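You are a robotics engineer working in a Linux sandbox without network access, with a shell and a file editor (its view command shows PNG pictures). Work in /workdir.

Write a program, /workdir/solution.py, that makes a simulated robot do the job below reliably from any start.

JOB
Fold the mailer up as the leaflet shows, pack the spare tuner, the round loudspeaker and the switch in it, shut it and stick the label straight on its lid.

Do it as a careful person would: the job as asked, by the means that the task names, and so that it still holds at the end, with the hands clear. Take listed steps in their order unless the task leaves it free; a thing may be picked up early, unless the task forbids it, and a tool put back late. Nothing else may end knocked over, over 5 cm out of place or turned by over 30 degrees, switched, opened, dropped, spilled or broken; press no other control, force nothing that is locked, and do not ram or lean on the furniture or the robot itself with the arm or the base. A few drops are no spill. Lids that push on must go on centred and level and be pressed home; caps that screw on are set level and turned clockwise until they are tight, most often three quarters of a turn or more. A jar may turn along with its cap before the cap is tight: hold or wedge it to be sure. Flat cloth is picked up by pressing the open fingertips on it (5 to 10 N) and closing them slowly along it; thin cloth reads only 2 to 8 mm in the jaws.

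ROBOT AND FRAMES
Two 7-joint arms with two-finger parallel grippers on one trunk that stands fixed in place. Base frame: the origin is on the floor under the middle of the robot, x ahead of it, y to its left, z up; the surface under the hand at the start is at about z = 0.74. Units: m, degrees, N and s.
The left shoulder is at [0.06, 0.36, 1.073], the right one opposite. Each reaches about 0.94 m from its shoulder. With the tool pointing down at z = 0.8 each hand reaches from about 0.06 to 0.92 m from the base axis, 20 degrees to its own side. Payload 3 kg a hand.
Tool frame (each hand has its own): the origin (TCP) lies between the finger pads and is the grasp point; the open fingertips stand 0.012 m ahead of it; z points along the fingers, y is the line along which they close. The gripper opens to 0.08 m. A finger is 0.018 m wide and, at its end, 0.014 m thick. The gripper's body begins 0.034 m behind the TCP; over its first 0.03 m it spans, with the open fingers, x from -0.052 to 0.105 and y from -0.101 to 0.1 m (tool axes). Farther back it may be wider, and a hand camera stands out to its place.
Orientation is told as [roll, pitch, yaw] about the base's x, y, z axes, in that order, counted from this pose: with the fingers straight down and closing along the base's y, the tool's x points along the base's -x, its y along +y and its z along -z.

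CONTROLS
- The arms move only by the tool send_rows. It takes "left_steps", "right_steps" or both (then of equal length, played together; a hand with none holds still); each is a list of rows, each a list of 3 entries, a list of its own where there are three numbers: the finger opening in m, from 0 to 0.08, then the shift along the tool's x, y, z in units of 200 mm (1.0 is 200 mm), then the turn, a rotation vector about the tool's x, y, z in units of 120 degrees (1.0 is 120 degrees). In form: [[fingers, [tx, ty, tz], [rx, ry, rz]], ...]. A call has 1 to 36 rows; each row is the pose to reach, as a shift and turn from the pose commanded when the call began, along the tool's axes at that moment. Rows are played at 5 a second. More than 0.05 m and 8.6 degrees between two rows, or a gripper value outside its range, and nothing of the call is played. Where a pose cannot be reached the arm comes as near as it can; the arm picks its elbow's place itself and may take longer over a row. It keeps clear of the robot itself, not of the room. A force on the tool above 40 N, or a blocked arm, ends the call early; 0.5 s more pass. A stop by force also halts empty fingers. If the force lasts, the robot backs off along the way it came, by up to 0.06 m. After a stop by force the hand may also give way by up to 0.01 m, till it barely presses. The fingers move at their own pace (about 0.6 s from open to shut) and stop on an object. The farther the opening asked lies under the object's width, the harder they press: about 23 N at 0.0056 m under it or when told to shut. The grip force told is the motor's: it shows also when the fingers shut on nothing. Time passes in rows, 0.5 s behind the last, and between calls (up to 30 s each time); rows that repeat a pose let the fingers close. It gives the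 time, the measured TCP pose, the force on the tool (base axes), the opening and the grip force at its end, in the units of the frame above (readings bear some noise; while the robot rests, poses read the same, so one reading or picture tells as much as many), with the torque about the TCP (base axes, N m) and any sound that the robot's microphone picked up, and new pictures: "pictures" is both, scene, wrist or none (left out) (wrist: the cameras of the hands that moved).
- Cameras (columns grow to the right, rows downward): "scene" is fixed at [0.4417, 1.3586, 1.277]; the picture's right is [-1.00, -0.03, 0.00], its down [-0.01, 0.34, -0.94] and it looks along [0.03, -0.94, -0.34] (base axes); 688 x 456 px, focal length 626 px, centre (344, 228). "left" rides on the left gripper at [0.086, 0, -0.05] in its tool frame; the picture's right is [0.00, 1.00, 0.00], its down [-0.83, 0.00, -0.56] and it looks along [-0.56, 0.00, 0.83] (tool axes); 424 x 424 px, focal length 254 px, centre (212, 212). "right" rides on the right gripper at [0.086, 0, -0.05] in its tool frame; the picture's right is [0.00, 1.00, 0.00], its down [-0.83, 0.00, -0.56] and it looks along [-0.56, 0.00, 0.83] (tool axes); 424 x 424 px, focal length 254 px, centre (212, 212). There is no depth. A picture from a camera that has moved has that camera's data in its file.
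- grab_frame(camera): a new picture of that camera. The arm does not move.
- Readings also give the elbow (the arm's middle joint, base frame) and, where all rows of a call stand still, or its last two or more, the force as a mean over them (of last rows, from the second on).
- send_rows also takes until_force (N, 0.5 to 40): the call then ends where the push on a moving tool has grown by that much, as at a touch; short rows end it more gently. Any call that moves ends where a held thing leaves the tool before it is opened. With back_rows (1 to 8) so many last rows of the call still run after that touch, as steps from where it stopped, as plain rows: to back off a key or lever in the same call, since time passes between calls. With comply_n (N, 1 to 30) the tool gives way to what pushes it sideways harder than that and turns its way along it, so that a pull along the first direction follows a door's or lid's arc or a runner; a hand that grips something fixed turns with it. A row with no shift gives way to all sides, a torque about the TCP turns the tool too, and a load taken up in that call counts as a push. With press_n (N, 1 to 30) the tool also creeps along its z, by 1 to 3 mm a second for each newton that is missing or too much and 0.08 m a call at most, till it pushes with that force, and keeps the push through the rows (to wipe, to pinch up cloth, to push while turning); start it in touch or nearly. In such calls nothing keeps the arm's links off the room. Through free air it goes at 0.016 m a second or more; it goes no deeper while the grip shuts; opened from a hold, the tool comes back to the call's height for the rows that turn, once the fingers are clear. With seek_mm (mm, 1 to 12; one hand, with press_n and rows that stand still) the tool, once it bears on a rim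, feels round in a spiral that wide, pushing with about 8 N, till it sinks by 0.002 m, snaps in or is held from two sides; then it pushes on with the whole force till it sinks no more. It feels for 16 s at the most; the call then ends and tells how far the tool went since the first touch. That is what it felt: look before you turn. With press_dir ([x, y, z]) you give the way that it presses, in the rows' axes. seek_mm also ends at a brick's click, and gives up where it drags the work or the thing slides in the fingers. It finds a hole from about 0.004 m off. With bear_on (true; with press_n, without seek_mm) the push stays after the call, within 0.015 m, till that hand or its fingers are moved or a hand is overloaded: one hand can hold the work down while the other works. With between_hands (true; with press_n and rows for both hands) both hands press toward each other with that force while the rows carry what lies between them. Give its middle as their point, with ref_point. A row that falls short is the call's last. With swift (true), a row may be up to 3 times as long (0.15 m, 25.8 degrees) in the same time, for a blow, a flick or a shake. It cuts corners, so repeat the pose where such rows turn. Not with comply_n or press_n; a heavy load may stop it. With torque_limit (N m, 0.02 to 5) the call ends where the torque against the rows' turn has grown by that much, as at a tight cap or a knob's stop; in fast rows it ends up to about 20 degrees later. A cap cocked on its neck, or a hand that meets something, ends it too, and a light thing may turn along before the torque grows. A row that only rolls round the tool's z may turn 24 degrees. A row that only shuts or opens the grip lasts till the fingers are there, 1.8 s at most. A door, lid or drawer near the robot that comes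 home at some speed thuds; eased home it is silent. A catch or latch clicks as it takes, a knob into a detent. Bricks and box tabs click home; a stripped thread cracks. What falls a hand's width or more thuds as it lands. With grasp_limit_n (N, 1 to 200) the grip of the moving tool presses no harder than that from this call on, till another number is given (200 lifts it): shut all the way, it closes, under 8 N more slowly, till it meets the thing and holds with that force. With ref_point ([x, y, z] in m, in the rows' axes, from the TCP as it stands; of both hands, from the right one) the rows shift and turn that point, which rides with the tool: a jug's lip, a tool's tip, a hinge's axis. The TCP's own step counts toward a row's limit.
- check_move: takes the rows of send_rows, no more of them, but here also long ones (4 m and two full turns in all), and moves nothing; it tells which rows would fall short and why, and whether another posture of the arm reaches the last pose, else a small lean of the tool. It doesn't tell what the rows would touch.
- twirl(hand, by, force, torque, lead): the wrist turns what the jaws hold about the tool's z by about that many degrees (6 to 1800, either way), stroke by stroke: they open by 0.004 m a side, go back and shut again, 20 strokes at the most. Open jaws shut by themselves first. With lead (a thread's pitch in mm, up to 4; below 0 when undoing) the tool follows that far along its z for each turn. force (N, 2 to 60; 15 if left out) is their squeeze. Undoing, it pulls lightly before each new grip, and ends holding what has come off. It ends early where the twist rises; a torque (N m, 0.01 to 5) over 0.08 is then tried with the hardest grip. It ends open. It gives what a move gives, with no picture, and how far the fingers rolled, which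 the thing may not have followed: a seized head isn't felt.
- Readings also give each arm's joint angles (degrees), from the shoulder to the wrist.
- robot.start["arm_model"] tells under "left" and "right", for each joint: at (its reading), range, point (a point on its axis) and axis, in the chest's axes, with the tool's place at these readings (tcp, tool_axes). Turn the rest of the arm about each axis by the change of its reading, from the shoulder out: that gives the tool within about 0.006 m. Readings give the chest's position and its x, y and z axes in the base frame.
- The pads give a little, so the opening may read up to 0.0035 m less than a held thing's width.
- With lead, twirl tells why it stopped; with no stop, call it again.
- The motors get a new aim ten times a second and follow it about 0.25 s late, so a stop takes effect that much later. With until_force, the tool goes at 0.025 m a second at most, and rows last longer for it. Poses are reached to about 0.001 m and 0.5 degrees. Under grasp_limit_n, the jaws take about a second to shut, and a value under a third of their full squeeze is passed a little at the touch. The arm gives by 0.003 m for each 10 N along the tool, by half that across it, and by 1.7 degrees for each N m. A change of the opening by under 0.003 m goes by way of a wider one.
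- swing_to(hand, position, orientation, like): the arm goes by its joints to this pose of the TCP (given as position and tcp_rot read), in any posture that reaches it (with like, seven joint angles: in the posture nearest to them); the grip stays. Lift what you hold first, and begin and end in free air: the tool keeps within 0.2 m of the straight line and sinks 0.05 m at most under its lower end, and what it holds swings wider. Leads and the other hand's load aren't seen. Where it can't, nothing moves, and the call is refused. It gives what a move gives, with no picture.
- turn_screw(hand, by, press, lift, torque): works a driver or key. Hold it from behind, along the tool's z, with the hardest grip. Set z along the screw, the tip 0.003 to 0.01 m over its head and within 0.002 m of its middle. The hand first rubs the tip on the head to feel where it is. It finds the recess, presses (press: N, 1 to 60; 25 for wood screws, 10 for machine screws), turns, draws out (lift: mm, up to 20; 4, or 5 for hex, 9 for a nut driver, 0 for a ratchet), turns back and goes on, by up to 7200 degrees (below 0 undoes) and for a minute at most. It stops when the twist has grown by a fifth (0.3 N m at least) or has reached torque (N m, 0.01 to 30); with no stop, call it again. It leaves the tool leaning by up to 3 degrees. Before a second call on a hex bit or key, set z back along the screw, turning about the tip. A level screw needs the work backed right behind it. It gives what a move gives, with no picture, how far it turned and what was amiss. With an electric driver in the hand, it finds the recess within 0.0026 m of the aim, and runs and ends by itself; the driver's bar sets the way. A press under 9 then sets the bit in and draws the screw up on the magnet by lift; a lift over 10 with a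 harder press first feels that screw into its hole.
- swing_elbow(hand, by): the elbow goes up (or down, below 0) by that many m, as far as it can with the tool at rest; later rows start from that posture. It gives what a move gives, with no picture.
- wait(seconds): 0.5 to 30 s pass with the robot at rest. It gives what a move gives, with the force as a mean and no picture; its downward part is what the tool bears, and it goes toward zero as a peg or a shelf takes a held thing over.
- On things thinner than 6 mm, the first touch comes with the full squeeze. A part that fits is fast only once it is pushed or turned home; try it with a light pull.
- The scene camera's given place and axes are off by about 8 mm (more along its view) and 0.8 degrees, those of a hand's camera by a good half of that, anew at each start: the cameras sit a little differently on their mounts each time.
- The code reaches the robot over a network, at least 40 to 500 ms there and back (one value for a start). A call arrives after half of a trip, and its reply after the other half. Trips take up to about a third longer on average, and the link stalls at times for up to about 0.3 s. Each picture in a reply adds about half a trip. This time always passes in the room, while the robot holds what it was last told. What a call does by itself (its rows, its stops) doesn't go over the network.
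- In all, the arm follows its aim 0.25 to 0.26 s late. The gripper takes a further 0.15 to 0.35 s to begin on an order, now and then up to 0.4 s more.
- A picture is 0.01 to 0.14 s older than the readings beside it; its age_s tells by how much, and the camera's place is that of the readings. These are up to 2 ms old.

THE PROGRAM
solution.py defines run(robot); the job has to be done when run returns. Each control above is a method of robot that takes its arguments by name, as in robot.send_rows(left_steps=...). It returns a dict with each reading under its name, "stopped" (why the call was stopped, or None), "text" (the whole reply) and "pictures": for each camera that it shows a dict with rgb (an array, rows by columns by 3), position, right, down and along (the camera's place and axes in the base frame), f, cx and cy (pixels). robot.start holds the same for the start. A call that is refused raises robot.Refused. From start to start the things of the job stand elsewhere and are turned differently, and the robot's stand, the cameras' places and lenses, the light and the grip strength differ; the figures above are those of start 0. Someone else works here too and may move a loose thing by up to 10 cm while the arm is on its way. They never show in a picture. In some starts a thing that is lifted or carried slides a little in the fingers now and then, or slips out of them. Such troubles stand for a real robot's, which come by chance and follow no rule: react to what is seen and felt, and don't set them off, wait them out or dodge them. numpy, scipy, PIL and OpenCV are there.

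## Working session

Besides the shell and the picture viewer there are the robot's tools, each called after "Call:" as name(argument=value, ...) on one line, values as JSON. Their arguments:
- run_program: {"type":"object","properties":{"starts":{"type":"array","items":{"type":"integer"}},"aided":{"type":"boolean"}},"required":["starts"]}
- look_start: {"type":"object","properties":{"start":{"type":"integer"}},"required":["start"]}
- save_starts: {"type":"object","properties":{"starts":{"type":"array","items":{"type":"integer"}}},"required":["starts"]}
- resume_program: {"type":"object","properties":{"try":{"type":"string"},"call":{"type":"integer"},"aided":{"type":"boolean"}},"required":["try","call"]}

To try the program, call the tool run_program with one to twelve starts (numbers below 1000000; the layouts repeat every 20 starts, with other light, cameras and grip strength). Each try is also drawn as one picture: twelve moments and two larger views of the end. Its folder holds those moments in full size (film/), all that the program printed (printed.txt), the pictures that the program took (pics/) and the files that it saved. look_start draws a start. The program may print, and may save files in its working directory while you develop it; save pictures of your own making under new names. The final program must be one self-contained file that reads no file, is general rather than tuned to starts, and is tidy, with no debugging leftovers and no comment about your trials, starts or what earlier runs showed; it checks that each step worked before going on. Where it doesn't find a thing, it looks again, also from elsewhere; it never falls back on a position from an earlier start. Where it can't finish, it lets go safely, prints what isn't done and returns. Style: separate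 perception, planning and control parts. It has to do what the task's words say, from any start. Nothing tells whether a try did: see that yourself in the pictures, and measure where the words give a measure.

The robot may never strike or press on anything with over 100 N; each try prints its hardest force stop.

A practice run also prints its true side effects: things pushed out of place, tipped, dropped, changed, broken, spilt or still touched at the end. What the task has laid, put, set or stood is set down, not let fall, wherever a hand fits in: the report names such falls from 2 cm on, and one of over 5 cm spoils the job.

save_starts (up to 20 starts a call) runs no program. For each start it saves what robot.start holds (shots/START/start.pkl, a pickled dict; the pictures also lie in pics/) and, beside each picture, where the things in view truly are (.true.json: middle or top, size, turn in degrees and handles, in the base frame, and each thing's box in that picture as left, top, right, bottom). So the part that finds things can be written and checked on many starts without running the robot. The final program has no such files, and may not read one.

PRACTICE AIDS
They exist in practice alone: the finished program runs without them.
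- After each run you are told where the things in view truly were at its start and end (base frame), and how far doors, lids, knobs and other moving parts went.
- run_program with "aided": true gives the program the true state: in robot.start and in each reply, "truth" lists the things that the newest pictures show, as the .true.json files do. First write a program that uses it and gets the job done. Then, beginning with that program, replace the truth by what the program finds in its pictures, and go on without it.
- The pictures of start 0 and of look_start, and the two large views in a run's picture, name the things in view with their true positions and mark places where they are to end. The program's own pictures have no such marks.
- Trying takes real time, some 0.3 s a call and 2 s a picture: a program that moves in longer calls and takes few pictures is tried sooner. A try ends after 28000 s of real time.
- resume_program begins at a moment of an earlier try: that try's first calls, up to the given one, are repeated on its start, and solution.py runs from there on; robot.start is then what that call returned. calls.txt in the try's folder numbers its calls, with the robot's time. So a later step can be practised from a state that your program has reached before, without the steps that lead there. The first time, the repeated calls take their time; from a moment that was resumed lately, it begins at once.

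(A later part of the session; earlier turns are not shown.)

```bash
cd /workdir && cat src/ctl.py
```

```text
class Trouble(Exception):
    """A step didn't go as it should."""


class Arms:
    """Drives both arms along paths of poses in the base frame and keeps track of their aims."""

    def __init__(self, robot):
        self.robot = robot
        self.reading = robot.start
        self.clicks = 0
        self.aim = {}
        for hand in HANDS:
            self.aim[hand] = self.pose(hand)

    def note(self, reply):
        if 'left_position' in reply:
            self.reading = reply
        self.clicks += str(reply.get('heard', '')).count('click')
        return reply

    def pose(self, hand):
        """The measured pose."""
        point = vec(*self.reading[hand + '_position']) * 1000
        level = Rotation.from_euler('xyz', self.reading[hand + '_tcp_rot'], degrees=True)
        posture = (level * Rotation.from_euler('z', 180, degrees=True)).as_euler('ZYX', degrees=True)
        known = hand in self.aim
        posture[0] = wrap(posture[0], self.aim[hand][3] if known else wrist_middle(hand, point))
        return np.r_[point, posture, self.aim[hand][6] if known else min(80.0, self.opening(hand))]

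    def opening(self, hand):
        return self.reading[hand + '_gripper_width'] * 1000

    def force(self, hand):
        return vec(*self.reading.get(hand + '_mean force', self.reading[hand + '_ft_force']))

    def rows(self, paths, speed, spin):
        """Each hand's poses at five a second; the hands pass their waypoints together."""
        now = {hand: self.aim[hand] for hand in paths}
        rows = {hand: [] for hand in paths}
        for k in range(max(len(path) for path in paths.values())):
            goal, count = {}, 1
            for hand, path in paths.items():
                goal[hand] = path[min(k, len(path) - 1)].copy()
                goal[hand][3] = wrap(goal[hand][3], now[hand][3])
                step = goal[hand] - now[hand]
                seconds = max(np.linalg.norm(step[:3]) / speed, np.linalg.norm(step[3:6]) / spin)
                count = max(count, int(np.ceil(5 * seconds - 1e-6)))
            for hand in paths:
                part = np.linspace(now[hand], goal[hand], count + 1)[1:]
                part[:, 6] = goal[hand][6]
                rows[hand].extend(part)
            now = goal
        return rows

    def steps(self, hand, rows):
        start, axes = self.aim[hand][:3], tool_axes(self.aim[hand][3:6])
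        return [[float(row[6]) / 1000, (axes.T @ (row[:3] - start) / 200).tolist(),
                 (Rotation.from_matrix(axes.T @ tool_axes(row[3:6])).as_rotvec(degrees=True) / 120).tolist()]
                for row in rows]

    def move(self, paths, speed=200.0, spin=35.0, rest=0, **options):
        """Play the hands' paths together; tell why the move was stopped, or None."""
        paths = {hand: np.atleast_2d(np.array(path, float)) for hand, path in paths.items()}
        rows = {hand: part + part[-1:] * rest for hand, part in self.rows(paths, speed, spin).items()}
        total, done = len(next(iter(rows.values()))), 0
        while done < total:
            count = min(36, total - done)
            while any(np.abs(part[done + count - 1] - self.aim[hand])[3:6].sum() > 160 for hand, part in rows.items()):
                count -= 1
            steps = {hand + '_steps': self.steps(hand, part[done:done + count]) for hand, part in rows.items()}
            reply = self.note(self.robot.send_rows(**steps, **options))
            stopped = reply['stopped'] or next((key for key in reply if 'out of reach' in key), None)
            slack = re.search(r'row (\d+).*left the tool', stopped or '')
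            done += min(count, int(slack[1])) if slack else count
            for hand, part in rows.items():
                self.aim[hand] = part[done - 1].copy()
                if stopped:
                    self.aim[hand] = self.pose(hand)
            if stopped and not slack:
                return stopped
        return None

    def can_follow(self, hand, path):
        rows = self.rows({hand: np.array(path)}, 500, 80)[hand]
        reply = self.robot.check_move(**{hand + '_steps': self.steps(hand, rows[-36:])})
        log('   check', reply['text'][:200])
        return 'would fall short' not in reply['text']

    def wait(self, seconds):
        for part in np.diff(span(0, seconds, 30)):
            self.note(self.robot.wait(seconds=float(part)))

    def look(self, camera):
        return self.note(self.robot.grab_frame(camera=camera))['pictures'][camera]

    def joints(self, hand):
        return np.array(self.reading[hand + '_joint angles'])

    def swing(self, hand, pose, joints):
        """Go by the joints to a pose, in the posture nearest to these angles; tell whether there was a way."""
        level = Rotation.from_euler('ZYX', pose[3:6], degrees=True) * Rotation.from_euler('z', 180, degrees=True)
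        try:
            reply = self.note(self.robot.swing_to(hand=hand, position=(pose[:3] / 1000).tolist(), like=joints.tolist(),
                                                  orientation=level.as_euler('xyz', degrees=True).tolist()))
        except self.robot.Refused as refusal:
            log('   refused', hand, str(refusal)[:150])
            return False
        self.aim[hand] = np.r_[pose[:6], self.aim[hand][6]]
        if reply['stopped']:
            self.aim[hand] = self.pose(hand)
            raise Trouble(reply['stopped'])
        return True
```

```bash
cd /workdir && cat src/steps.py
```

```text
class Worker:
    """Moves the hands in the mailer's frame, drags the mailer about and takes pictures."""

    def __init__(self, robot):
        self.arms = Arms(robot)
        self.models = {hand: ArmModel(robot.start, hand) for hand in HANDS}
        self.mounts = {hand: np.zeros(len(MOUNT_SPREAD)) for hand in HANDS}
        self.room = Room(min(-460, 1000 * robot.start['right_elbow'][1] - 130))
        self.box, self.angles = Frame((450, 0, TABLE), -90), {}

    def here(self, hand):
        return self.box.local(self.arms.aim[hand])

    def force(self, hand):
        return self.box.axes.T @ self.arms.force(hand)

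    def go(self, paths, **options):
        """Move along paths given in the mailer's frame."""
        stopped = self.arms.move({hand: self.box.place(path) for hand, path in paths.items()}, **options)
        if stopped:
            raise Trouble(stopped)

    def shift(self, hand, x=0.0, y=0.0, z=0.0, grip=None, **options):
        self.go({hand: shifted(self.here(hand), x, y, z, grip)}, **options)

    def rise(self, hand):
        if self.here(hand)[2] < HIGH - 1:
            self.go({hand: raised(self.here(hand), HIGH)})

    def best_posture(self, hand, poses):
        other = OTHER[hand]
        return self.models[hand].best_posture(poses, self.models[other].outline(self.arms.joints(other)), self.room)

    def travel(self, hand, pose, joints, splits=2):
        """Swing to a pose of the base frame; where there is no direct way, by way of postures in between."""
        if self.arms.swing(hand, pose, joints):
            return
        if not splits:
            raise Trouble(f'the {hand} arm finds no way')
        self.travel(hand, *self.models[hand].halfway(self.arms.joints(hand), joints), splits - 1)
        self.travel(hand, pose, joints, splits - 1)

    def hover(self, hand, path):
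        """Go high above the path's first pose, in a posture that can follow all of the path."""
        self.rise(hand)
        poses = from_above(self.box.place(path))
        joints, strain = self.best_posture(hand, poses)
        self.planned(hand, joints, strain)
        self.travel(hand, poses[0], joints)

    def enter(self, hand, path):
        self.hover(hand, path)
        self.go({hand: [shifted(path[0], z=25), path[0]]})

    def park(self, hand, beside=None):
        """Draw the hand straight up, then away from the mailer, and from where the other arm is going to be."""
        self.rise(hand)
        away = self.arms.aim[hand][:2] - self.box.origin[:2]
        if beside is None and np.linalg.norm(away) > 335 and SIDE[hand] * away[1] < -150:
            return
        other, options = self.models[OTHER[hand]].outline(self.arms.joints(OTHER[hand])), []
        other = other if beside is None else np.r_[other, beside]
        points = [self.box.origin + (350 * cos(angle), -SIDE[hand] * 350 * sin(angle), HIGH + 30) for angle in (105, 90, 120, 70)]
        for point in (*points, vec(300, -SIDE[hand] * 430, 1200), vec(550, -SIDE[hand] * 430, 1250)):
            pose = np.r_[point, wrist_middle(hand, point) - 45 * SIDE[hand], 0, 0, 80]
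            joints, strain = self.models[hand].best_posture([pose], other, self.room)
            options.append((strain, pose, joints))
            if strain < 1:
                break
        self.travel(hand, *min(options, key=lambda option: option[0])[1:])

    def sight(self, hand, target, distance, posture):
        """Take a picture of a point from about this posture; from farther back where the arm would strain."""
        back = np.r_[SHOULDER[hand] - target[:2], 0]
        axis, options = np.cross((0, 0, 1), back) / np.linalg.norm(back), []
        for lean, swing in ((0, 0), (12, 0), (0, 30), (0, -30), (24, 0), (12, 30), (12, -30), (-12, 0), (24, 30), (24, -30)):
            pose = swung(view_pose(target, distance, posture + vec(swing, 0, 0)), target, axis, lean)
            joints, strain = self.best_posture(hand, [pose])
            options.append((strain + 0.3 * len(options), pose, joints))
            if strain < 1.5:
                break
        self.rise(hand)
        self.travel(hand, *min(options, key=lambda option: option[0])[1:])
        return self.picture(hand)

    def picture(self, hand):
        if self.arms.aim[hand][6] < 80:
            self.shift(hand, grip=80, rest=2)
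        self.arms.wait(0.5)
        return View(self.arms.look(hand), self.mounts[hand])

    def press(self, hand, pose, newtons=20.0):
        """Set the fingertips down from just above and bear on the card."""
        self.go({hand: shifted(pose, z=-newtons / 4)}, speed=7, rest=2)
        missing = newtons - self.force(hand)[2]
        self.shift(hand, z=-np.clip(0.4 * missing, -3, 6), speed=7, rest=2)
        self.report('pressed', hand)

    def take_wall(self, hand, hold, work, thickness=CARD):
        """Grip a wall, and drag the mailer to where there is room for the work that follows."""
        goal = best_place(self.room, self.models, self.box, self.angles, work)
        load = np.r_[card_points(self.angles), hand_points([hold])]
        frames = self.room.drag_path(load, self.box, goal)
        self.park(OTHER[hand])
        self.grip_wall(hand, hold, thickness, self.box.local([frame.place(hold) for frame in frames]))
        self.go({hand: self.box.local([frame.place(self.here(hand)) for frame in frames])}, speed=80, spin=20)
        self.box = goal
        self.check_grip(hand, thickness, 'the wall')
        self.report('dragged', hand)

    def grip_wall(self, hand, hold, thickness=CARD, then=()):
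        self.enter(hand, [shifted(hold, z=35), hold, *then])
        self.go({hand: hold}, speed=80)
        self.shift(hand, grip=0, rest=3)
        self.report('gripped', hand)
        self.check_grip(hand, thickness, 'the wall')

    def check_grip(self, hand, width, what):
        if not width - 2 < self.arms.opening(hand) < width + 3:
            raise Trouble(f'the {hand} hand does not hold {what}')

    def let_go(self, hand):
        self.shift(hand, grip=40, rest=2)
        self.shift(hand, y=-8, z=60)

    def retreat(self):
        """Let go of whatever the hands hold or bear on, and draw them up."""
        for hand in HANDS:
            aim = self.arms.aim[hand]
            if aim[2] < TABLE + HIGH - 1:
                self.arms.move({hand: shifted(aim, z=2, grip=max(aim[6], 56))}, rest=2, grasp_limit_n=200)
                self.arms.move({hand: raised(self.arms.aim[hand], TABLE + HIGH)}, speed=80)


class Job(Worker):
    """The steps of the job, each with the look that checks it."""

    def __init__(self, robot):
        super().__init__(robot)
        self.board = self.label = None

    def survey(self):
        """Find what is on the table, and set both cameras right by the flat blank."""
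        wide = [self.sight('left', vec(500, 300, TABLE), 520, (180, -10, 0)),
                self.sight('right', vec(470, -400, TABLE), 500, (180, -10, 20))]
        self.room.wall_y = table_edge(wide, 1, span(-900, -380, 4), span(380, 700, 10))
        self.box, close = find_blank(wide).frame, []
        for hand in HANDS:
            self.park(OTHER[hand])
            for distance, posture in ((420, (180, -18, 0)), (400, (180 + 90 * SIDE[hand], -8, 0)), (420, (0, -22, 0))):
                close.append(self.sight(hand, self.box.to_base((0, 40, 0)), distance, posture))
        self.box = fit(close, find_blank(close[::3]), calibrate=True, radii=(9, 6, 4, 3, 2, 2)).frame
        self.furnish(find_board(wide).frame, find_label(wide).frame, find_leaflet(wide).frame,
                     table_edge(wide + close, 0, span(190, 420, 4), span(-400, 500, 10)))

    def furnish(self, board, label, leaflet, edge):
        self.board, self.label, self.room.leaflet, self.room.edge_x = board, label, leaflet, max(edge, STAND_X)
        self.room.add('board', board, 75, 120, BOARD.thickness)
        self.room.add('parts', board, 38, 105, 28)
        self.room.add('feeder', label.moved(y=50.6), 60, 59, FEEDER.thickness)
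        self.room.add('label', label, LABEL_X, LABEL_Y, FEEDER.thickness)

    def locate(self, hand, doubtful=()):
        """Measure where the mailer stands and how its creases are bent, the doubtful ones with an open mind."""
        self.park(OTHER[hand])
        views = [self.sight(hand, self.box.to_base((0, 30, 20)), 400, posture)
                 for posture in ((180, 5, 0), (180 + 90 * SIDE[hand], 5, 0))]
        mailer = find_mailer(views, Thing(MAILER, self.box, self.angles), doubtful)
        self.box, self.angles = mailer.frame, mailer.angles
        self.located(views, mailer)

    def raise_front_wall(self):
        lifter = 'right' if self.box.axes[1, 1] > 0 else 'left'
        holder = OTHER[lifter]
        options = [(self.room.crowding(hand_points([prise_pose(0, 59, *grip)]), self.box.origin[None], self.box.yaw)[0]
                    + 0.3 * k, grip) for k, grip in enumerate(((0, -90), (40, -90), (-40, -90), (40, 90), (-40, 90)))]
        x, azimuth = min(options)[1]
        aside = -x / 4 if azimuth > 0 else 0
        log('   lifter', lifter, x, azimuth, np.array([o[0] for o in options]))

        def prise(angle, radius, lag=0.0):
            return shifted(prise_pose(angle, radius, x, azimuth), y=lag)

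        def push(angle, gap):
            return push_pose((x, -BASE_Y), vec(0, -1), 54.5, angle, (azimuth, 0, 0), 50, gap)

        self.park(lifter)
        hold = press_pose(aside, 130, (90, 8, 0), 80)
        if self.angles.get('front wall', 0) < 12:
            near = press_pose(aside, 26, (90, 15, 0), 80)
            self.enter(holder, [shifted(near, z=6), hold])
            self.enter(lifter, [shifted(prise(0, 59), z=6), push(45, 0)])
            self.press(holder, near, 26)
            self.go({lifter: shifted(prise(0, 59), z=-0.3)}, speed=6)
            self.go({lifter: shifted(prise(0, 50), z=-0.2)}, speed=5, rest=2)
            for _ in range(4):
                self.report('edge', lifter)
                missing = 17 + self.force(lifter)[1]
                if missing < 1.5:
                    break
                self.shift(lifter, y=min(0.5 * missing, 4), speed=5, rest=2)
            rim = self.box.local(self.arms.pose(lifter))[1] + FINGER_X
            radius, lag = rim + 54.5 - self.here(lifter)[1] - FINGER_X, rim + 54.5 + BASE_Y
            self.go({lifter: [prise(angle, radius, lag) for angle in span(3, 45, 3)]})
            self.report('prised', lifter)
            self.go({lifter: [prise(36, 53, lag), prise(26, 57, lag), prise(15, 62, lag)]}, speed=40)
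            self.report('released', lifter)
            self.go({holder: [raised(self.here(holder), 35), raised(hold, 35), shifted(hold, z=6)]})
        else:
            self.enter(holder, [shifted(hold, z=6)])
        self.press(holder, hold)
        self.enter(lifter, [push(14, 8), *[push(angle, 0) for angle in (45, 90, 140)]])
        self.go({lifter: [push(14, 4), push(14, -2)]}, speed=20)
        self.go({lifter: [push(angle, -2) for angle in span(14, 140, 8)]}, speed=80, rest=2)
        self.report('over', lifter)
        self.arms.wait(30)
        self.go({lifter: [push(angle, 1) for angle in span(140, 70, 8)]}, speed=80)
        self.go({lifter: shifted(self.here(lifter), z=70), holder: shifted(self.here(holder), z=110)})
        self.angles['front wall'] = 82

    def raise_back_wall(self):
        """Lift the base to start the crease, then sweep wall, lid and tuck flap over by their far rim."""
        def carried(angle):
            return make_pose(arc_point((-72, BASE_Y), (0, -1), angle, 2 * BASE_Y, 0), (180, 0, angle / 4), 0, (0, 0, 40.5))

        def push(angle, gap=0.0):
            return push_pose((10, BASE_Y), vec(0, 1), BACK_CHAIN, angle, (-90, -25, 0), 50, gap, 12)

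        hinge_hold, flap_hold = press_pose(68, 76, (83, 14, 15), 0), press_pose(-192, 0, (180, 5, 0), 50)
        tilt, sweep = [carried(angle) for angle in span(0, 45, 5)], [push(angle) for angle in span(12, 146, 5)]
        self.take_wall('left', front_hold('left', 72, 0), [{'left': tilt[::3], 'right': [hinge_hold]},
                                                           {'left': [flap_hold], 'right': [push(12, 25), *sweep[::3]]}])
        if self.angles.get('back wall', 0) < 12:
            self.enter('right', [shifted(hinge_hold, z=6)])
            self.press('right', hinge_hold)
            self.go({'left': tilt}, speed=60, rest=2)
            self.report('base up', 'left')
            self.arms.wait(10)
            self.go({'left': tilt[:4:-1]}, speed=60, rest=2)
            self.shift('right', z=70)
            self.go({'left': tilt[4::-1]}, speed=60, rest=2)
            self.report('base down', 'left', 'scene')
            self.angles['back wall'] = 19
        self.let_go('left')
        self.enter('left', [shifted(flap_hold, z=6)])
        self.enter('right', [push(12, 25), *sweep[::3]])
        self.press('left', flap_hold)
        self.go({'right': sweep[:5]}, speed=30, rest=2)
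        self.report('30', 'right')
        self.go({'right': sweep[5:]}, speed=100, rest=2)
        self.report('146', 'right')
        self.arms.wait(30)
        self.go({'right': sweep[:11:-1]}, speed=100, rest=2)
        self.shift('right', y=15, z=20)
        self.angles['back wall'] = 74

    def fold_ears(self, side):
        anchor = OTHER[side]
        hold, paths = front_hold(anchor, 72, 15), {}
        for wall, gap, aside in (('front', 10, 0), ('back', 16, 35)):
            start = ear_pose(wall, 0, gap)
            paths[wall] = on_side(side, [shifted(start, x=aside, z=45), shifted(start, x=aside), start,
                                         *[ear_pose(wall, angle) for angle in span(0, 160, 8)]])
        self.take_wall(anchor, hold, [{anchor: [hold], side: path[1::3]} for path in paths.values()])
        self.shift(anchor, z=-2, speed=10)
        for wall, path in paths.items():
            self.enter(side, path)
            self.go({side: path[1:]}, speed=70, rest=2)
            self.report(wall + ' 160', side + ' ' + anchor)
            self.arms.wait(8)
            back = [ear_pose(wall, angle, 2) for angle in span(160, 75, 10)]
            self.go({side: on_side(side, [*back, ear_pose(wall, 75, 25)])}, speed=70)
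            self.angles[f'{side} {wall} ear'] = 95
        self.let_go(anchor)

    def close_side(self, side):
        """Tilt the box to start the crease, raise the outer wall, roll the inner one over the ears and lock it."""
        anchor = OTHER[side]
        hold, anchor_hold = front_hold(side, 62, -14), front_hold(anchor, 72 if side == 'right' else 66, 24)
        tilt = on_side(side, [shifted(rolled(front_hold('right', 62, -14), angle), z=1, grip=0) for angle in span(0, 52, 6)])
        rise = on_side(side, [flap_pose(18, 12), *[flap_pose(angle) for angle in span(18, 90, 8)]])
        reach = [*rise[::2], on_side(side, roll_pose(120, 50))]
        upright = [back_wall_pose(68, 25), *[back_wall_pose(angle) for angle in span(68, 90, 5)]]
        work = [{side: tilt[::3]}, {anchor: [anchor_hold], side: reach}, {anchor: upright[::3]}]
        self.take_wall(side, hold, work if side == 'right' else work[:2])
        if self.angles.get(side + ' outer wall', 0) < 16:
            self.go({side: tilt}, speed=60, spin=20, rest=2)
            self.report('tilted', side)
            self.arms.wait(10)
            self.go({side: [*tilt[::-1], shifted(hold, grip=0)]}, speed=60, spin=20, rest=2)
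            self.angles[side + ' outer wall'] = 24
        self.let_go(side)
        self.park(side)
        self.grip_wall(anchor, anchor_hold)
        self.shift(anchor, z=-3, speed=10)
        self.enter(side, reach)
        self.go({side: rise[1:]}, speed=60, rest=2)
        self.report('90', side + ' ' + anchor, 'scene')
        self.roll(side, [(10, 12), (25, 30), (40, 45), (55, 60), (70, 70), (85, 70)])
        self.arms.wait(6)
        self.roll(side, [(95, 70), (105, 66), (112, 50), (125, 44), (132, 40)])
        if side == 'right':
            self.arms.wait(4)
            self.roll(side, [(125, 44), (113, 49)])
        self.let_go(anchor)
        if side == 'right':
            self.enter(anchor, upright)
            self.go({anchor: upright[1:]}, speed=40, rest=2)
        else:
            self.park(anchor)
        self.lock(side)
        if side == 'right':
            self.shift(anchor, y=40, z=20)
        self.angles.update({side + ' outer wall': 90, side + ' wall top': 90, side + ' inner wall': 90, 'back wall': 86,
                            'front wall': 88, side + ' front ear': 90, side + ' back ear': 90})

    def roll(self, side, stages, pitch=0.0):
        self.go({side: on_side(side, [roll_pose(*stage, pitch) for stage in stages])}, speed=40, rest=2)
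        self.report(stages[-1], side + ' ' + OTHER[side])

    def lock(self, side):
        """Pinch the rolled wall flat, and slide down on it till its tabs click into the floor."""
        def pinch(z, **options):
            self.go({side: on_side(side, make_pose((BASE_X - 3.5, -2, z), (-90, 4, 12), 0))}, speed=12, rest=4, **options)
            self.report(('pinch', z, self.arms.clicks), side)

        self.roll(side, [(135, 40), (143, 34)], 4)
        for grips in ((31, 28), (24, 20), (16, 12)):
            path = [make_pose((BASE_X + 2, -2, 41), (-90, 4, 12), grip, (0, -grip / 2, -7)) for grip in grips]
            self.go({side: on_side(side, path)}, speed=8, spin=15, rest=3)
            self.report(grips, side)
        pinch(32, grasp_limit_n=16)
        pinch(29, grasp_limit_n=5)
        for z in (24, 21, 18):
            pinch(z)
        self.shift(side, grip=24, rest=3, grasp_limit_n=200)
        self.shift(side, z=60)

    def seat_sides(self):
        for side in HANDS:
            pose = on_side(side, press_pose(BASE_X - 6, -14, (-90, 0, 0), 0, WALL + CARD + 1))
            self.park(OTHER[side])
            self.enter(side, [shifted(pose, z=6)])
            self.press(side, pose, 24)
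            self.shift(side, z=40)

    def find_part(self, name, hand):
        """Look for a part on its board; failing that, between there and the mailer."""
        for share, distance, reach in ((0, 340, 130), (0.5, 480, 330)):
            middle = self.board.origin + share * (self.box.origin - self.board.origin)
            views = [self.sight(hand, middle, distance, posture) for posture in ((180, -10, 0), (90, -10, 0))]
            part = find_part(views, name, middle, reach, self.board)
            if part:
                return part
        raise Trouble(f'the {name} is not to be seen')

    def pack(self, name):
        hand = 'left'
        self.park(OTHER[hand])
        part = self.find_part(name, hand)
        options = []
        for grip in range(len(PARTS[name]['grips'])):
            carry = carry_path(name, grip, part.frame, self.box)
            options.append((self.best_posture(hand, from_above(self.box.place(carry)))[1] + 0.1 * grip, grip))
        grip = min(options)[1]
        carry = carry_path(name, grip, part.frame, self.box)
        self.enter(hand, [shifted(carry[0], z=90, grip=80), *carry])
        part = confirm([self.picture(hand)], part)
        if not part:
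            raise Trouble(f'the {name} has moved')
        self.part_seen(name, part)
        carry, width = carry_path(name, grip, part.frame, self.box), PARTS[name]['width']
        self.go({hand: shifted(carry[0], z=30)})
        self.go({hand: carry[0]}, speed=60, rest=1)
        self.shift(hand, grip=0, rest=3)
        self.report('held', hand)
        self.check_grip(hand, width, 'the ' + name)
        carry = shifted(carry, grip=0)
        self.go({hand: carry[1:-1]})
        self.check_grip(hand, width, 'the ' + name)
        self.go({hand: shifted(carry[-1], z=6)}, speed=80)
        self.go({hand: carry[-1]}, speed=10, rest=2)
        self.report('down', hand)
        self.check_grip(hand, width, 'the ' + name)
        self.shift(hand, grip=width + 6, rest=3)
        self.shift(hand, z=90, speed=80)
        self.part_left(name)

    def fold_wing(self, side):
        anchor = OTHER[side]
        hold = side_hold(anchor)
        path = on_side(side, [shifted(wing_pose(0, 14), x=20), wing_pose(0, 14), *[wing_pose(angle) for angle in span(0, 160, 8)]])
        self.take_wall(anchor, hold, [{anchor: [hold], side: path[::3]}], SIDE_WALL)
        self.shift(anchor, z=-2, speed=10)
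        self.enter(side, path)
        self.go({side: path[1:]}, speed=70, rest=2)
        self.report('160', side + ' ' + anchor)
        self.arms.wait(8)
        self.go({side: on_side(side, [*[wing_pose(angle, 2) for angle in span(160, 80, 10)], wing_pose(80, 30)])}, speed=70)
        self.shift(side, x=30 * SIDE[side])
        self.leave_side_wall(anchor)
        self.angles[side + ' lid wing'] = 95

    def leave_side_wall(self, hand):
        self.shift(hand, grip=30, rest=2)
        self.shift(hand, y=-20, z=50)

    def crease_tuck(self):
        """Start the tuck flap's crease, at a place that has room for shutting and labelling too."""
        hold, path = side_hold('left'), [fork_pose(angle, 6) for angle in span(0, 80, 8)]
        work = [{'left': [hold], 'right': path[::3]}, {'left': [lid_pose(36, 8), lid_pose(90)]},
                {'right': [tuck_pose(*stage) for stage in (TUCK_ALONE + TUCK_GUIDED)[::2]]}]
        grip = label_grips(self.room, self.models, self.label, Frame((480, 0, TABLE), -90))[0]
        self.take_wall('left', hold, work + [{hand: poses} for hand, poses in label_work(*grip).items()], SIDE_WALL)
        self.shift('left', z=-2, speed=10)
        self.enter('right', [shifted(path[0], z=55, grip=40), *path])
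        self.go({'right': shifted(path[0], grip=40)}, speed=80)
        self.go({'right': path[0]}, rest=3)
        self.go({'right': path}, rest=4)
        self.report('80', 'left right')
        self.go({'right': path[:3:-1]})
        self.go({'right': fork_pose(36, 30)}, rest=2)
        self.shift('right', y=-35, z=48)
        self.leave_side_wall('left')
        self.angles['tuck flap'] = 31

    def shut(self):
        """One hand bends the tuck flap and steers it behind the front wall; the other brings the lid down."""
        self.park('left')
        self.enter('right', [tuck_pose(*TUCK_ALONE[0], 10), *[tuck_pose(*stage) for stage in TUCK_ALONE + TUCK_GUIDED]])
        self.go({'right': [tuck_pose(*stage) for stage in TUCK_ALONE]}, speed=50, rest=2)
        self.report('alone', 'right', 'scene')
        self.enter('left', [lid_pose(36, 8), lid_pose(60), lid_pose(90)])
        for part in (TUCK_GUIDED[:3], TUCK_GUIDED[3:5], TUCK_GUIDED[5:]):
            self.go({'right': [tuck_pose(*stage) for stage in part], 'left': [lid_pose(lid) for lid, _ in part]}, speed=40, rest=2)
            self.report(part[-1], 'right left', 'scene')
        self.go({'right': shifted(self.here('right'), y=-12, z=6), 'left': lid_pose(72)}, speed=30, rest=2)
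        self.go({'right': shifted(self.here('right'), y=-30, z=40), 'left': lid_pose(76)}, speed=60)
        for lid in (84, 90, 94):
            self.go({'left': lid_pose(lid)}, speed=20, rest=2)
            self.report(lid, 'left')
        self.arms.wait(10)
        self.shift('left', z=60, speed=30)
        self.angles.update({'back wall': 90, 'lid': 90, 'tuck flap': 90, 'left lid wing': 92, 'right lid wing': 92})

    def find_label(self, hand):
        for distance, posture in ((260, (180, -10, 0)), (420, (180, -10, 0)), (420, (270, -10, 0))):
            views = [self.sight(hand, self.label.origin, distance, posture)]
            label = confirm(views, find_label(views))
            if label:
                return label.frame
        raise Trouble('the label is not to be seen')

    def stick_label(self):
        self.park('left')
        self.label = self.find_label('right')
        hand, slope, swing = self.reach_label()
        self.peel_label(hand, slope, swing)
        self.lay_label(hand, label_work(hand, slope, swing))
        self.dab_label(OTHER[hand])

    def reach_label(self):
        """Choose a hand and a slant that suit both the feeder and the lid, and go above the label."""
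        for hand, slope, swing in label_grips(self.room, self.models, self.label, self.box):
            path = self.label.place(label_approach(slope, swing))
            model = self.models[hand]
            self.park(OTHER[hand], model.outline(model.best_posture(from_above(path), None, self.room)[0]))
            self.hover(hand, self.box.local(path))
            if self.arms.can_follow(hand, path):
                return hand, slope, swing
        raise Trouble('no hand reaches the label')

    def peel_label(self, hand, slope, swing):
        def go(poses, **options):
            self.go({hand: self.box.local(self.label.place(poses))}, **options)

        path = label_approach(slope, swing)
        go(path[:2])
        go(path[2:], speed=20, rest=2)
        held = shifted(path[-1], y=1, z=-1)
        go([shifted(held, grip=8)], rest=2)
        go([shifted(held, grip=0)], rest=4)
        self.label_report('gripped', hand)
        go([shifted(held, y=-2, z=10, grip=0)], speed=10, rest=2)
        self.label_report('pull', hand)
        for _ in range(60):
            if np.linalg.norm(self.arms.force(hand)) < 1.5:
                break
            self.arms.wait(2)
        self.label_report('waited', hand)
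        go([shifted(held, y=-2, z=60, grip=0)], speed=15)
        self.label_report('up', hand)

    def lay_label(self, hand, work):
        """The other hand presses the label's far edge on, so that the pad comes off its glue."""
        presser = OTHER[hand]
        (pose,), (hold,) = work[hand], work[presser]
        self.enter(hand, [shifted(pose, z=60), pose])
        self.go({hand: shifted(pose, z=9)}, speed=15, rest=2)
        self.label_report('laid', hand, self.box.moved(*LABEL_PLACE.origin))
        self.enter(presser, [shifted(hold, y=30, z=25), shifted(hold, z=6)])
        self.go({presser: shifted(hold, z=6)}, speed=40)
        self.press(presser, hold, 9)
        self.go({hand: shifted(pose, z=11, grip=6)}, rest=3)
        self.go({hand: [shifted(pose, y=-back, z=11 + 0.7 * back, grip=6) for back in (1, 2, 4, 8, 16, 25)]}, speed=6, rest=2)
        self.label_report('off', hand, self.box.moved(*LABEL_PLACE.origin))
        self.shift(presser, z=30)
        self.shift(hand, y=-20, z=30)

    def dab_label(self, hand):
        self.park(OTHER[hand])
        spots = [LABEL_PLACE.place(press_pose(x, y + 3, (-90, 0, 0), 0, 0)) for y in (21, 0, -21) for x in (0, -26, 26)]
        self.enter(hand, [shifted(spot, z=12) for spot in spots])
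        for spot in spots:
            self.go({hand: [raised(self.here(hand), spot[2] + 12), shifted(spot, z=12), shifted(spot, z=3)]}, speed=60)
            self.press(hand, spot, 11)
        self.shift(hand, z=40, speed=40)
        self.label_report('dabbed', hand, self.box.moved(*LABEL_PLACE.origin))

    def attempt(self, title, action, goal, looker):
        """Do a step and look at the result, till the creases named in the goal stand within their bounds."""
        for _ in range(3):
            trouble = None
            try:
                action()
            except Trouble as error:
                trouble = error
                log('TROUBLE', error)
                self.retreat()
            if goal is not None or trouble:
                self.locate(looker, goal or ())
            wrong = [name for name, (low, high) in (goal or {}).items() if not low < self.angles[name] < high]
            if not wrong and (goal or not trouble):
                return
            print(f'{title}: {trouble or "not as it should be: " + ", ".join(wrong)}')
        raise Trouble('three attempts failed')

    def steps(self):
        """Per step: its title, its action, the bounds of the crease angles after it, and the hand that looks at them."""
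        def side_goal(side):
            return {side + ' outer wall': (78, 102), side + ' wall top': (55, 125), side + ' inner wall': (55, 125)}

        return [
            ('survey the table', self.survey, None, None),
            ('raise the front wall', self.raise_front_wall, {'front wall': (68, 110)}, 'left'),
            ('raise the back wall', self.raise_back_wall, {'back wall': (60, 100)}, 'left'),
            ('fold the right ears', partial(self.fold_ears, 'right'), {}, 'right'),
            ('fold the left ears', partial(self.fold_ears, 'left'), {}, 'right'),
            ('close the right side', partial(self.close_side, 'right'), side_goal('right'), 'left'),
            ('close the left side', partial(self.close_side, 'left'), side_goal('left'), 'left'),
            ('press the sides home', self.seat_sides, {}, 'left'),
            *[('pack the ' + name, partial(self.pack, name), None, 'left') for name in PARTS],
            ('fold the left wing', partial(self.fold_wing, 'left'), {'left lid wing': (70, 125)}, 'left'),
            ('fold the right wing', partial(self.fold_wing, 'right'), {'right lid wing': (70, 125)}, 'left'),
            ('crease the tuck flap', self.crease_tuck, {'tuck flap': (15, 90)}, 'right'),
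            ('shut the lid', self.shut, {'lid': (85, 100)}, 'right'),
            ('stick the label on', self.stick_label, None, 'right'),
        ]
```

```bash
cd /workdir && cat dev/dbg.py dev/build.py dev/t1.py dev/sum.sh dev/dry.py dev/dryall.sh dev/pl.py dev/mont.py; nproc; free -g
```

```text
import json
np.set_printoptions(precision=1, suppress=True, linewidth=200)
def log(*a):
    with open('log.txt', 'a') as f: print(*a, file=f)
DIG = [0]; TRUTH = {}; CALL = [CALL0]; SEEN = {}
_note = Arms.note
def note(self, r):
    CALL[0] += 1
    extra = [l for l in r['text'].split('\n') if not (l.split(':')[0].replace('left_', '').replace('right_', '') in ('clock', 'position', 'tcp_rot', 'ft_force', 'mean force', 'moment', 'gripper_width', 'gripper_force', 'joint angles', 'elbow', 'chest position', 'chest axes', 'taken', 'stops so far', 'still pressing with', 'head pan, tilt') or 'joints allow' in l)]
    if extra: log('  #', CALL[0], ' | '.join(extra)[:300])
    for t in r.get('truth') or []: TRUTH[t['name']] = t; SEEN[t['name']] = CALL[0]
    return _note(self, r)
Arms.note = note
_follow = Arms.can_follow
def follow(self, *a): CALL[0] += 1; return _follow(self, *a)
Arms.can_follow = follow
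_swing = Arms.swing
def swing(self, *a):
    ok = _swing(self, *a); CALL[0] += REFUSED * (not ok); return ok
Arms.swing = swing; REFUSED = 1
def short(n): return ''.join(x[0] for x in n.split())
def true_angles(): return {n[7:]: t['now'] for n, t in TRUTH.items() if 'now' in t and n.startswith('mailer ')}
def angles():
    return ' '.join(short(n) + ('' if SEEN['mailer ' + n] == CALL[0] else '?') + f"={a:.0f}" for n, a in sorted(true_angles().items()) if abs(a) > 2.5 and SEEN['mailer ' + n] == CALL[0])
def true_box():
    A = [(0, 0)]; B = [TRUTH['mailer']['centre'][:2]]
    piv = {'front wall': (0, -53.5), 'back wall': (0, 53.5), 'left outer wall': (-93.2, 0), 'right outer wall': (93.2, 0)}
    cur = true_angles()
    for sd, sg in SIDE.items():
        piv.update({sd + ' back ear': (sg * 90, 81.8), sd + ' front ear': (sg * 90, -81.8), sd + ' inner wall': (sg * 155.1, 0), sd + ' wall top': (sg * 148.2, 0), sd + ' lid wing': (sg * 82, 158.7)})
    piv.update({'lid': (0, 108.5), 'tuck flap': (0, 212)})
    for n, p in piv.items():
        if SEEN.get('mailer ' + n) == SEEN['mailer']:
            q = n; ok = True
            while PANELS[q][0] != 'base':
                q = PANELS[q][0]; ok &= SEEN.get('mailer ' + q) == SEEN['mailer']
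            if ok: A.append(panel_points(n, cur, (*p, 1.5))[:2]); B.append(TRUTH['mailer ' + n]['pivot'][:2])
    A = np.array(A); B = np.array(B) * 1000; a = A - A.mean(0); b = B - B.mean(0)
    yaw = np.degrees(np.arctan2((a[:, 0] * b[:, 1] - a[:, 1] * b[:, 0]).sum(), (a * b).sum())) if len(A) > 3 else TRUTH['mailer']['yaw']
    o = B.mean(0) - yaw_matrix(yaw)[:2, :2] @ A.mean(0)
    return Frame((*o, 740), yaw)
def offset(job):
    t = true_box(); d = job.box.to_local(t.origin)
    return f"d({d[0]:.1f},{d[1]:.1f},{wrap(t.yaw - job.box.yaw):.1f})"
def report(self, tag, hand=None, picture=None):
    if picture and TRUTH:
        for p in picture.split(): self.arms.look(p)
    s = f'[{CALL[0]}] {tag}'
    for h in (hand or '').split():
        s += f' {h[0]}:{self.box.local(self.arms.pose(h))[:3]} F{self.force(h)} g{self.arms.opening(h):.1f}'
    if 'mailer' in TRUTH: s += f" | {offset(self)} z{TRUTH['mailer']['centre'][2] * 1000 - 741.5:.0f} " + angles()
    log(re.sub(r'\[ +', '[', re.sub(' +', ' ', s)))
Worker.report = report
def dump(job):
    f = lambda t: t and [t.origin.tolist(), t.yaw]
    return dict(call=CALL[0], aim={h: job.arms.aim[h].tolist() for h in HANDS}, box=f(job.box), truth=TRUTH, angles=job.angles, mounts={h: m.tolist() for h, m in job.mounts.items()},
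                board=f(job.board), label=f(job.label), leaflet=f(job.room.leaflet), edge=job.room.edge_x, wall=job.room.wall_y, extra={k: v for k, v in vars(job).items() if k in ('glare',)})
def mark(job, name):
    with open('marks.txt', 'a') as f: print(json.dumps(dict(dump(job), name=name), default=float), file=f)
    log('==', name, 'call', CALL[0], 'clock', job.arms.reading['clock'])
def located(self, views, mailer):
    s = f'[{CALL[0]}] LOCATED {agreement(views, mailer):.2f}'
    if 'mailer' in TRUTH:
        T = true_angles(); t = true_box()
        s += f' {offset(self)} ' + ' '.join(f"{short(n)}={T[n]:.0f}/{self.angles.get(n, 0):.0f}" for n in T if abs(T[n] - self.angles.get(n, 0)) > 4)
        with open('looks.txt', 'a') as f: print(json.dumps(dict(dump(self), true=[t.origin.tolist(), t.yaw], before=BEFORE, places=[v.position.tolist() for v in views]), default=float), file=f)
        if CHEAT and (np.linalg.norm(t.origin - self.box.origin) > 3 or abs(wrap(t.yaw - self.box.yaw)) > 2): s += ' BAD BOX'; self.box = t
        for n in T:
            if CHEAT and abs(T[n] - self.angles.get(n, 0)) > 10: s += ' BAD ' + short(n); self.angles[n] = T[n]
    else: s += ' ' + ' '.join(f'{short(n)}={a:.0f}' for n, a in self.angles.items())
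    log(s)
Job.located = located; BEFORE = {}; _locate = Job.locate
def locate(self, hand, doubtful=()):
    BEFORE.update(box=[self.box.origin.tolist(), self.box.yaw], angles=dict(self.angles), doubtful=list(doubtful)); return _locate(self, hand, doubtful)
Job.locate = locate
def begin(robot):
    job = Job(robot)
    if STATE:
        TRUTH.update(STATE['truth']); SEEN.update({n: -1 for n in TRUTH})
        job.arms.aim = {h: np.array(v) for h, v in STATE['aim'].items()}; job.box = Frame(*STATE['box']); job.angles = STATE['angles']
        for h in HANDS: job.mounts[h][:] = STATE['mounts'][h]
        vars(job).update(STATE.get('extra', {}))
        job.room.wall_y = STATE['wall']; job.furnish(Frame(*STATE['board']), Frame(*STATE['label']), Frame(*STATE['leaflet']), STATE['edge'])
    for t in robot.start.get('truth') or []: TRUTH[t['name']] = t; SEEN[t['name']] = CALL[0]
    return job
def planned(self, hand, joints, strain):
    if strain > 2: log('   posture', hand, joints.round(), 'strain %.1f' % strain, self.models[hand].worst)
Worker.planned = planned
def true_part(name):
    t = [v for k, v in TRUTH.items() if k.endswith(name)][0]
    return Frame((t['centre'][0] * 1000, t['centre'][1] * 1000, t['foot_top_z'][0] * 1000), t['yaw'] + (90 if name == 'tuner' else 0))
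def part_seen(self, name, part):
    if TRUTH: t = true_part(name); log('   seen', name, t.to_local(part.frame.origin), round(wrap(part.frame.yaw - t.yaw), 1))
def part_left(self, name):
    if TRUTH: t = true_part(name); log('   lies', name, self.box.to_local(t.origin), round(wrap(t.yaw - self.box.yaw)))
def label_report(self, tag, hand, F=None):
    F = F or self.label; A = self.arms
    s = f'[{CALL[0]}] {A.reading["clock"]} {tag} {F.local(A.pose(hand))[:3]} F{F.axes.T @ A.force(hand)} g{A.opening(hand):.1f}'
    if TRUTH:
        A.look(hand); t = TRUTH['label']; s += f" label {F.to_local(vec(*t['centre']) * 1000)} {wrap(t['yaw'] - F.yaw):.0f} tilt {t.get('tilt')} {t['foot_top_z']}"
    log(s)
Job.part_seen = part_seen; Job.part_left = part_left; Job.label_report = label_report
import sys,json,glob
# build.py tail.py [run mark]
tail=sys.argv[1]; st=None; c0=0
if len(sys.argv)>2:
    d=glob.glob(f'/workdir/runs/{int(sys.argv[2]):03d}_*')[0]
    st=[json.loads(l) for l in open(d+'/marks.txt') if json.loads(l)['name']==sys.argv[3]][-1]; c0=st['call']
    print('resume',d.replace('/workdir/',''),c0)
import os
parts=[open(f'/workdir/src/{n}.py').read() for n in('geom','percep','plan','ctl','steps') if os.path.exists(f'/workdir/src/{n}.py')]
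src=''.join(parts)+f'\nSTATE={st!r}\nCALL0={c0}\n'+open('/workdir/dev/dbg.py').read()+open(tail).read()
compile(src,'s','exec'); open('/workdir/solution.py','w').write(src)
CHEAT = True
def run(robot):
    job = begin(robot); steps = job.steps(); names = [s[0] for s in steps]
    try:
        for s in steps[names.index(STATE['name']) if STATE else 0:]:
            mark(job, s[0]); job.attempt(*s)
            if s[0].startswith('survey') and TRUTH: log('   survey', offset(job))
        mark(job, 'end')
    except Trouble as e:
        log('GAVE UP', e)
    job.retreat()
# sum.sh run [pattern]
for x in /workdir/runs/$1*; do echo "#### $(basename $x)"; grep -E "${2:-^==|LOCATED|TROUBLE|GAVE|survey|refused|posture|  #|seen|lies}" $x/log.txt | sed 's/ \+/ /g' | cut -c1-${W:-170}; tail -n 5 $x/printed.txt | grep -A5 -i "error\|Traceback"; done
# kinematic dry run: python dev/dry.py start...
import sys,os,inspect,time,pickle,numpy as np
sys.path.insert(0,'/workdir/dev'); os.chdir('/workdir')
from maps import things
R=pickle.load(open('dev/rooms.pkl','rb')); SRC=open('solution.py').read(); VERB=os.environ.get('V')
def dry(s):
    G={}; exec(compile(SRC,'/workdir/solution.py','exec'),G); r=R[s]; F=G['Frame']; A=G['Arms']; J=G['Job']; W=G['Worker']; OUT=[]
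    st=pickle.load(open(f'shots/{s}/start.pkl','rb')); G['TRUTH'].update({k:v for k,v in things(s).items() if not k.startswith('mailer')})
    Q={h:np.array(st[h+'_joint angles']) for h in G['HANDS']}
    class Fake: start=st
    SKIP=('go','travel','shift','press','rise','enter','hover','park','grip_wall','let_go','<module>')
    def who(): f=[f for f in inspect.stack(0)[2:] if f.function not in SKIP][0]; return f.function
    WORST={}
    def worst(k,v): WORST[k]=min(WORST.get(k,99),round(v))
    def move(self,paths,speed=200.,spin=35.,rest=0,**o):
        paths={h:np.atleast_2d(np.array(p,float)) for h,p in paths.items()}; rows=self.rows(paths,min(speed,100),min(spin,25)); w=who()
        for h in rows:
            q=Q[h][None]; m=job.models[h]; sub=rows[h][::max(2,len(rows[h])//30)]+rows[h][-1:]
            if 'label' not in w and w!='pack':
                c=job.room.clearance(G['hand_points'](sub)).min()
                if c<6: worst(f'{w}:{h[0]}:room',c)
            if w=='take_wall' and speed==80 and spin==20:
                c=min(job.room.clearance(F(p[:3]-G['yaw_matrix'](p[3]-job.here(h)[3])@job.here(h)[:3],p[3]-job.here(h)[3]).to_base(G['card_points'](job.angles))).min() for p in sub)
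                if c<6: worst('drag',c)
            for p in sub:
                q,pts,Jc,e=m.approach(q,p,3); mg=np.minimum(q-m.limits[:,0],m.limits[:,1]-q).min()
                if mg<3: worst(f'{w}:{h[0]}:limit',mg)
                ap=G['gap_between'](m.outline(q[0]),job.models[G['OTHER'][h]].outline(Q[G['OTHER'][h]]))[0]
                if ap<int(os.environ.get('AP',10)): worst(f'{w}:apart',ap)
            Q[h]=q[0]; self.aim[h]=rows[h][-1].copy()
    def swing(self,h,p,q): Q[h]=q; self.aim[h]=np.r_[p[:6],self.aim[h][6]]; return True
    A.swing=swing; A.joints=lambda s,h:Q[h]; A.move=move; A.wait=A.look=lambda *a:None; A.can_follow=lambda *a:True
    A.pose=(lambda old:lambda s,h: s.aim[h].copy() if h in s.aim else old(s,h))(A.pose)
    A.force=lambda s,h: np.array([0,0,0.1]); W.force=lambda s,h:np.array([0,-17,20.]); W.check_grip=lambda *a:None
    W.report=J.part_seen=J.part_left=J.label_report=lambda *a,**k:None; W.picture=lambda *a:None
    G['log']=lambda *a: OUT.append(' '.join(map(str,a))) if VERB or a[0].strip() in('lifter','label grips') else None
    def planned(self,h,q,strain):
        if strain>3: OUT.append(f'   strain {who()} {h} {strain:.1f} {self.models[h].worst}')
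    W.planned=planned
    def locate(self,hand,d=()):
        self.park(G['OTHER'][hand])
        for p in((180,5,0),(180+90*G['SIDE'][hand],5,0)): self.sight(hand,self.box.to_base((0,30,20)),400,p)
    J.locate=locate; J.find_label=lambda s,h:s.label; G['confirm']=lambda v,t:t
    def fp(self,n,h):
        t=G['true_part'](n); sh,l=G['PART_SHAPES'][n]; return G['Thing'](sh,t.moved(z=l))
    J.find_part=fp
    job=J(Fake()); job.box=F(*r['box']); job.room.wall_y=r['wall']; job.furnish(F(*r['board']),F(*r['label']),F(*r['leaflet']),r['edge'])
    print('start',s); t0=time.time()
    for stp in job.steps()[1:int(os.environ.get('N',99))]:
        job.attempt(*stp)
        pl=np.r_[job.box.origin[:2],job.box.yaw].round().astype(int).tolist()
        if WORST or OUT or VERB: print(' ',stp[0],pl,WORST or '',*['\n'+o for o in OUT])
        WORST.clear(); OUT.clear()
    print('  %.0f s'%(time.time()-t0),flush=True)
for s in sys.argv[1:]: dry(int(s))
cd /workdir; export OMP_NUM_THREADS=1 OPENBLAS_NUM_THREADS=1
(python dev/dry.py 0 1 2 3 4 5 6 7 8 9 > /tmp/d1.txt 2>&1 & python dev/dry.py 10 11 12 13 14 15 16 17 18 19 > /tmp/d2.txt 2>&1; wait)
cat /tmp/d1.txt /tmp/d2.txt | grep -v "strain shut left\|strain lay_label [a-z]* 2[0-4]\|shut:apart': [89].}\|lifter\|raise_front_wall\|raise the front wall \[[^{]*$\| s$\|strain .* [34]\.[0-9] \[\|\] *$.x" | sed "s/ \+/ /g; s/'lay_label:apart': 5[0-9]//" | grep -v "^ [a-z ]* \[[-0-9, ]*\] *\({}\)\? *$" | cut -c1-150
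import sys,glob,json,time; sys.path[:0]=['/workdir/dev']
exec(''.join(open(f'/workdir/src/{n}.py').read() for n in('geom','percep','plan')))
from rect import load
np.set_printoptions(precision=2,suppress=True,linewidth=200)
def views_of(d,mounts,skip0=True):
    out=[]
    for f in sorted(glob.glob(d+'/pics/*.png')):
        h=f[:-4].rsplit('_',1)[1]
        if h in HANDS and not(skip0 and '/000_' in f): v=View(load(f),mounts[h]); v.name=f; v.hand=h; out.append(v)
    return out
def draw(v,things,k=2):
    im=cv2.resize(np.uint8(v.rgb[...,::-1]),None,fx=k,fy=k,interpolation=cv2.INTER_CUBIC)
    for t in things:
        try: _,px,n,off,c=edges(v,t,2)
        except Exception as e: continue
        for p,o,cc in zip(px,off,c): cv2.circle(im,tuple(np.int32(8*((p+.5)*k-.5)).tolist()),9,(0,255,0) if abs(o-v.mount[6])<1.5 and cc>.15 else (0,0,255),-1,cv2.LINE_AA,3)
    cv2.putText(im,v.name.split('/')[-3][-7:]+v.name[-13:-4],(2,12),0,.45,(0,255,255),1)
    return im
def sheet(ims,cols,out='/workdir/view/m.png'):
    ims=ims+[ims[0]*0]*(-len(ims)%cols); cv2.imwrite(out,np.vstack([np.hstack(ims[i:i+cols]) for i in range(0,len(ims),cols)]))
import sys
from PIL import Image, ImageDraw
def mont(files,out,cols=3,scale=1.0,crop=None):
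    ims=[Image.open(f).convert('RGB') for f in files]
    if crop: ims=[i.crop(crop) for i in ims]
    ims=[i.resize((int(i.width*scale),int(i.height*scale)),Image.LANCZOS) for i in ims]
    w=max(i.width for i in ims); h=max(i.height for i in ims); rows=(len(ims)+cols-1)//cols
    W=Image.new('RGB',(w*cols,h*rows))
    for k,i in enumerate(ims):
        ImageDraw.Draw(i).text((3,3),files[k].split('/')[-1],fill=(255,255,0))
        W.paste(i,((k%cols)*w,(k//cols)*h))
    W.save(out)
if __name__=='__main__':
    mont(sys.argv[4:],sys.argv[1],int(sys.argv[2]),float(sys.argv[3]))
2
               total        used        free      shared  buff/cache   available
Mem:               3           0           3           0           0           3
Swap:              0           0           0
```

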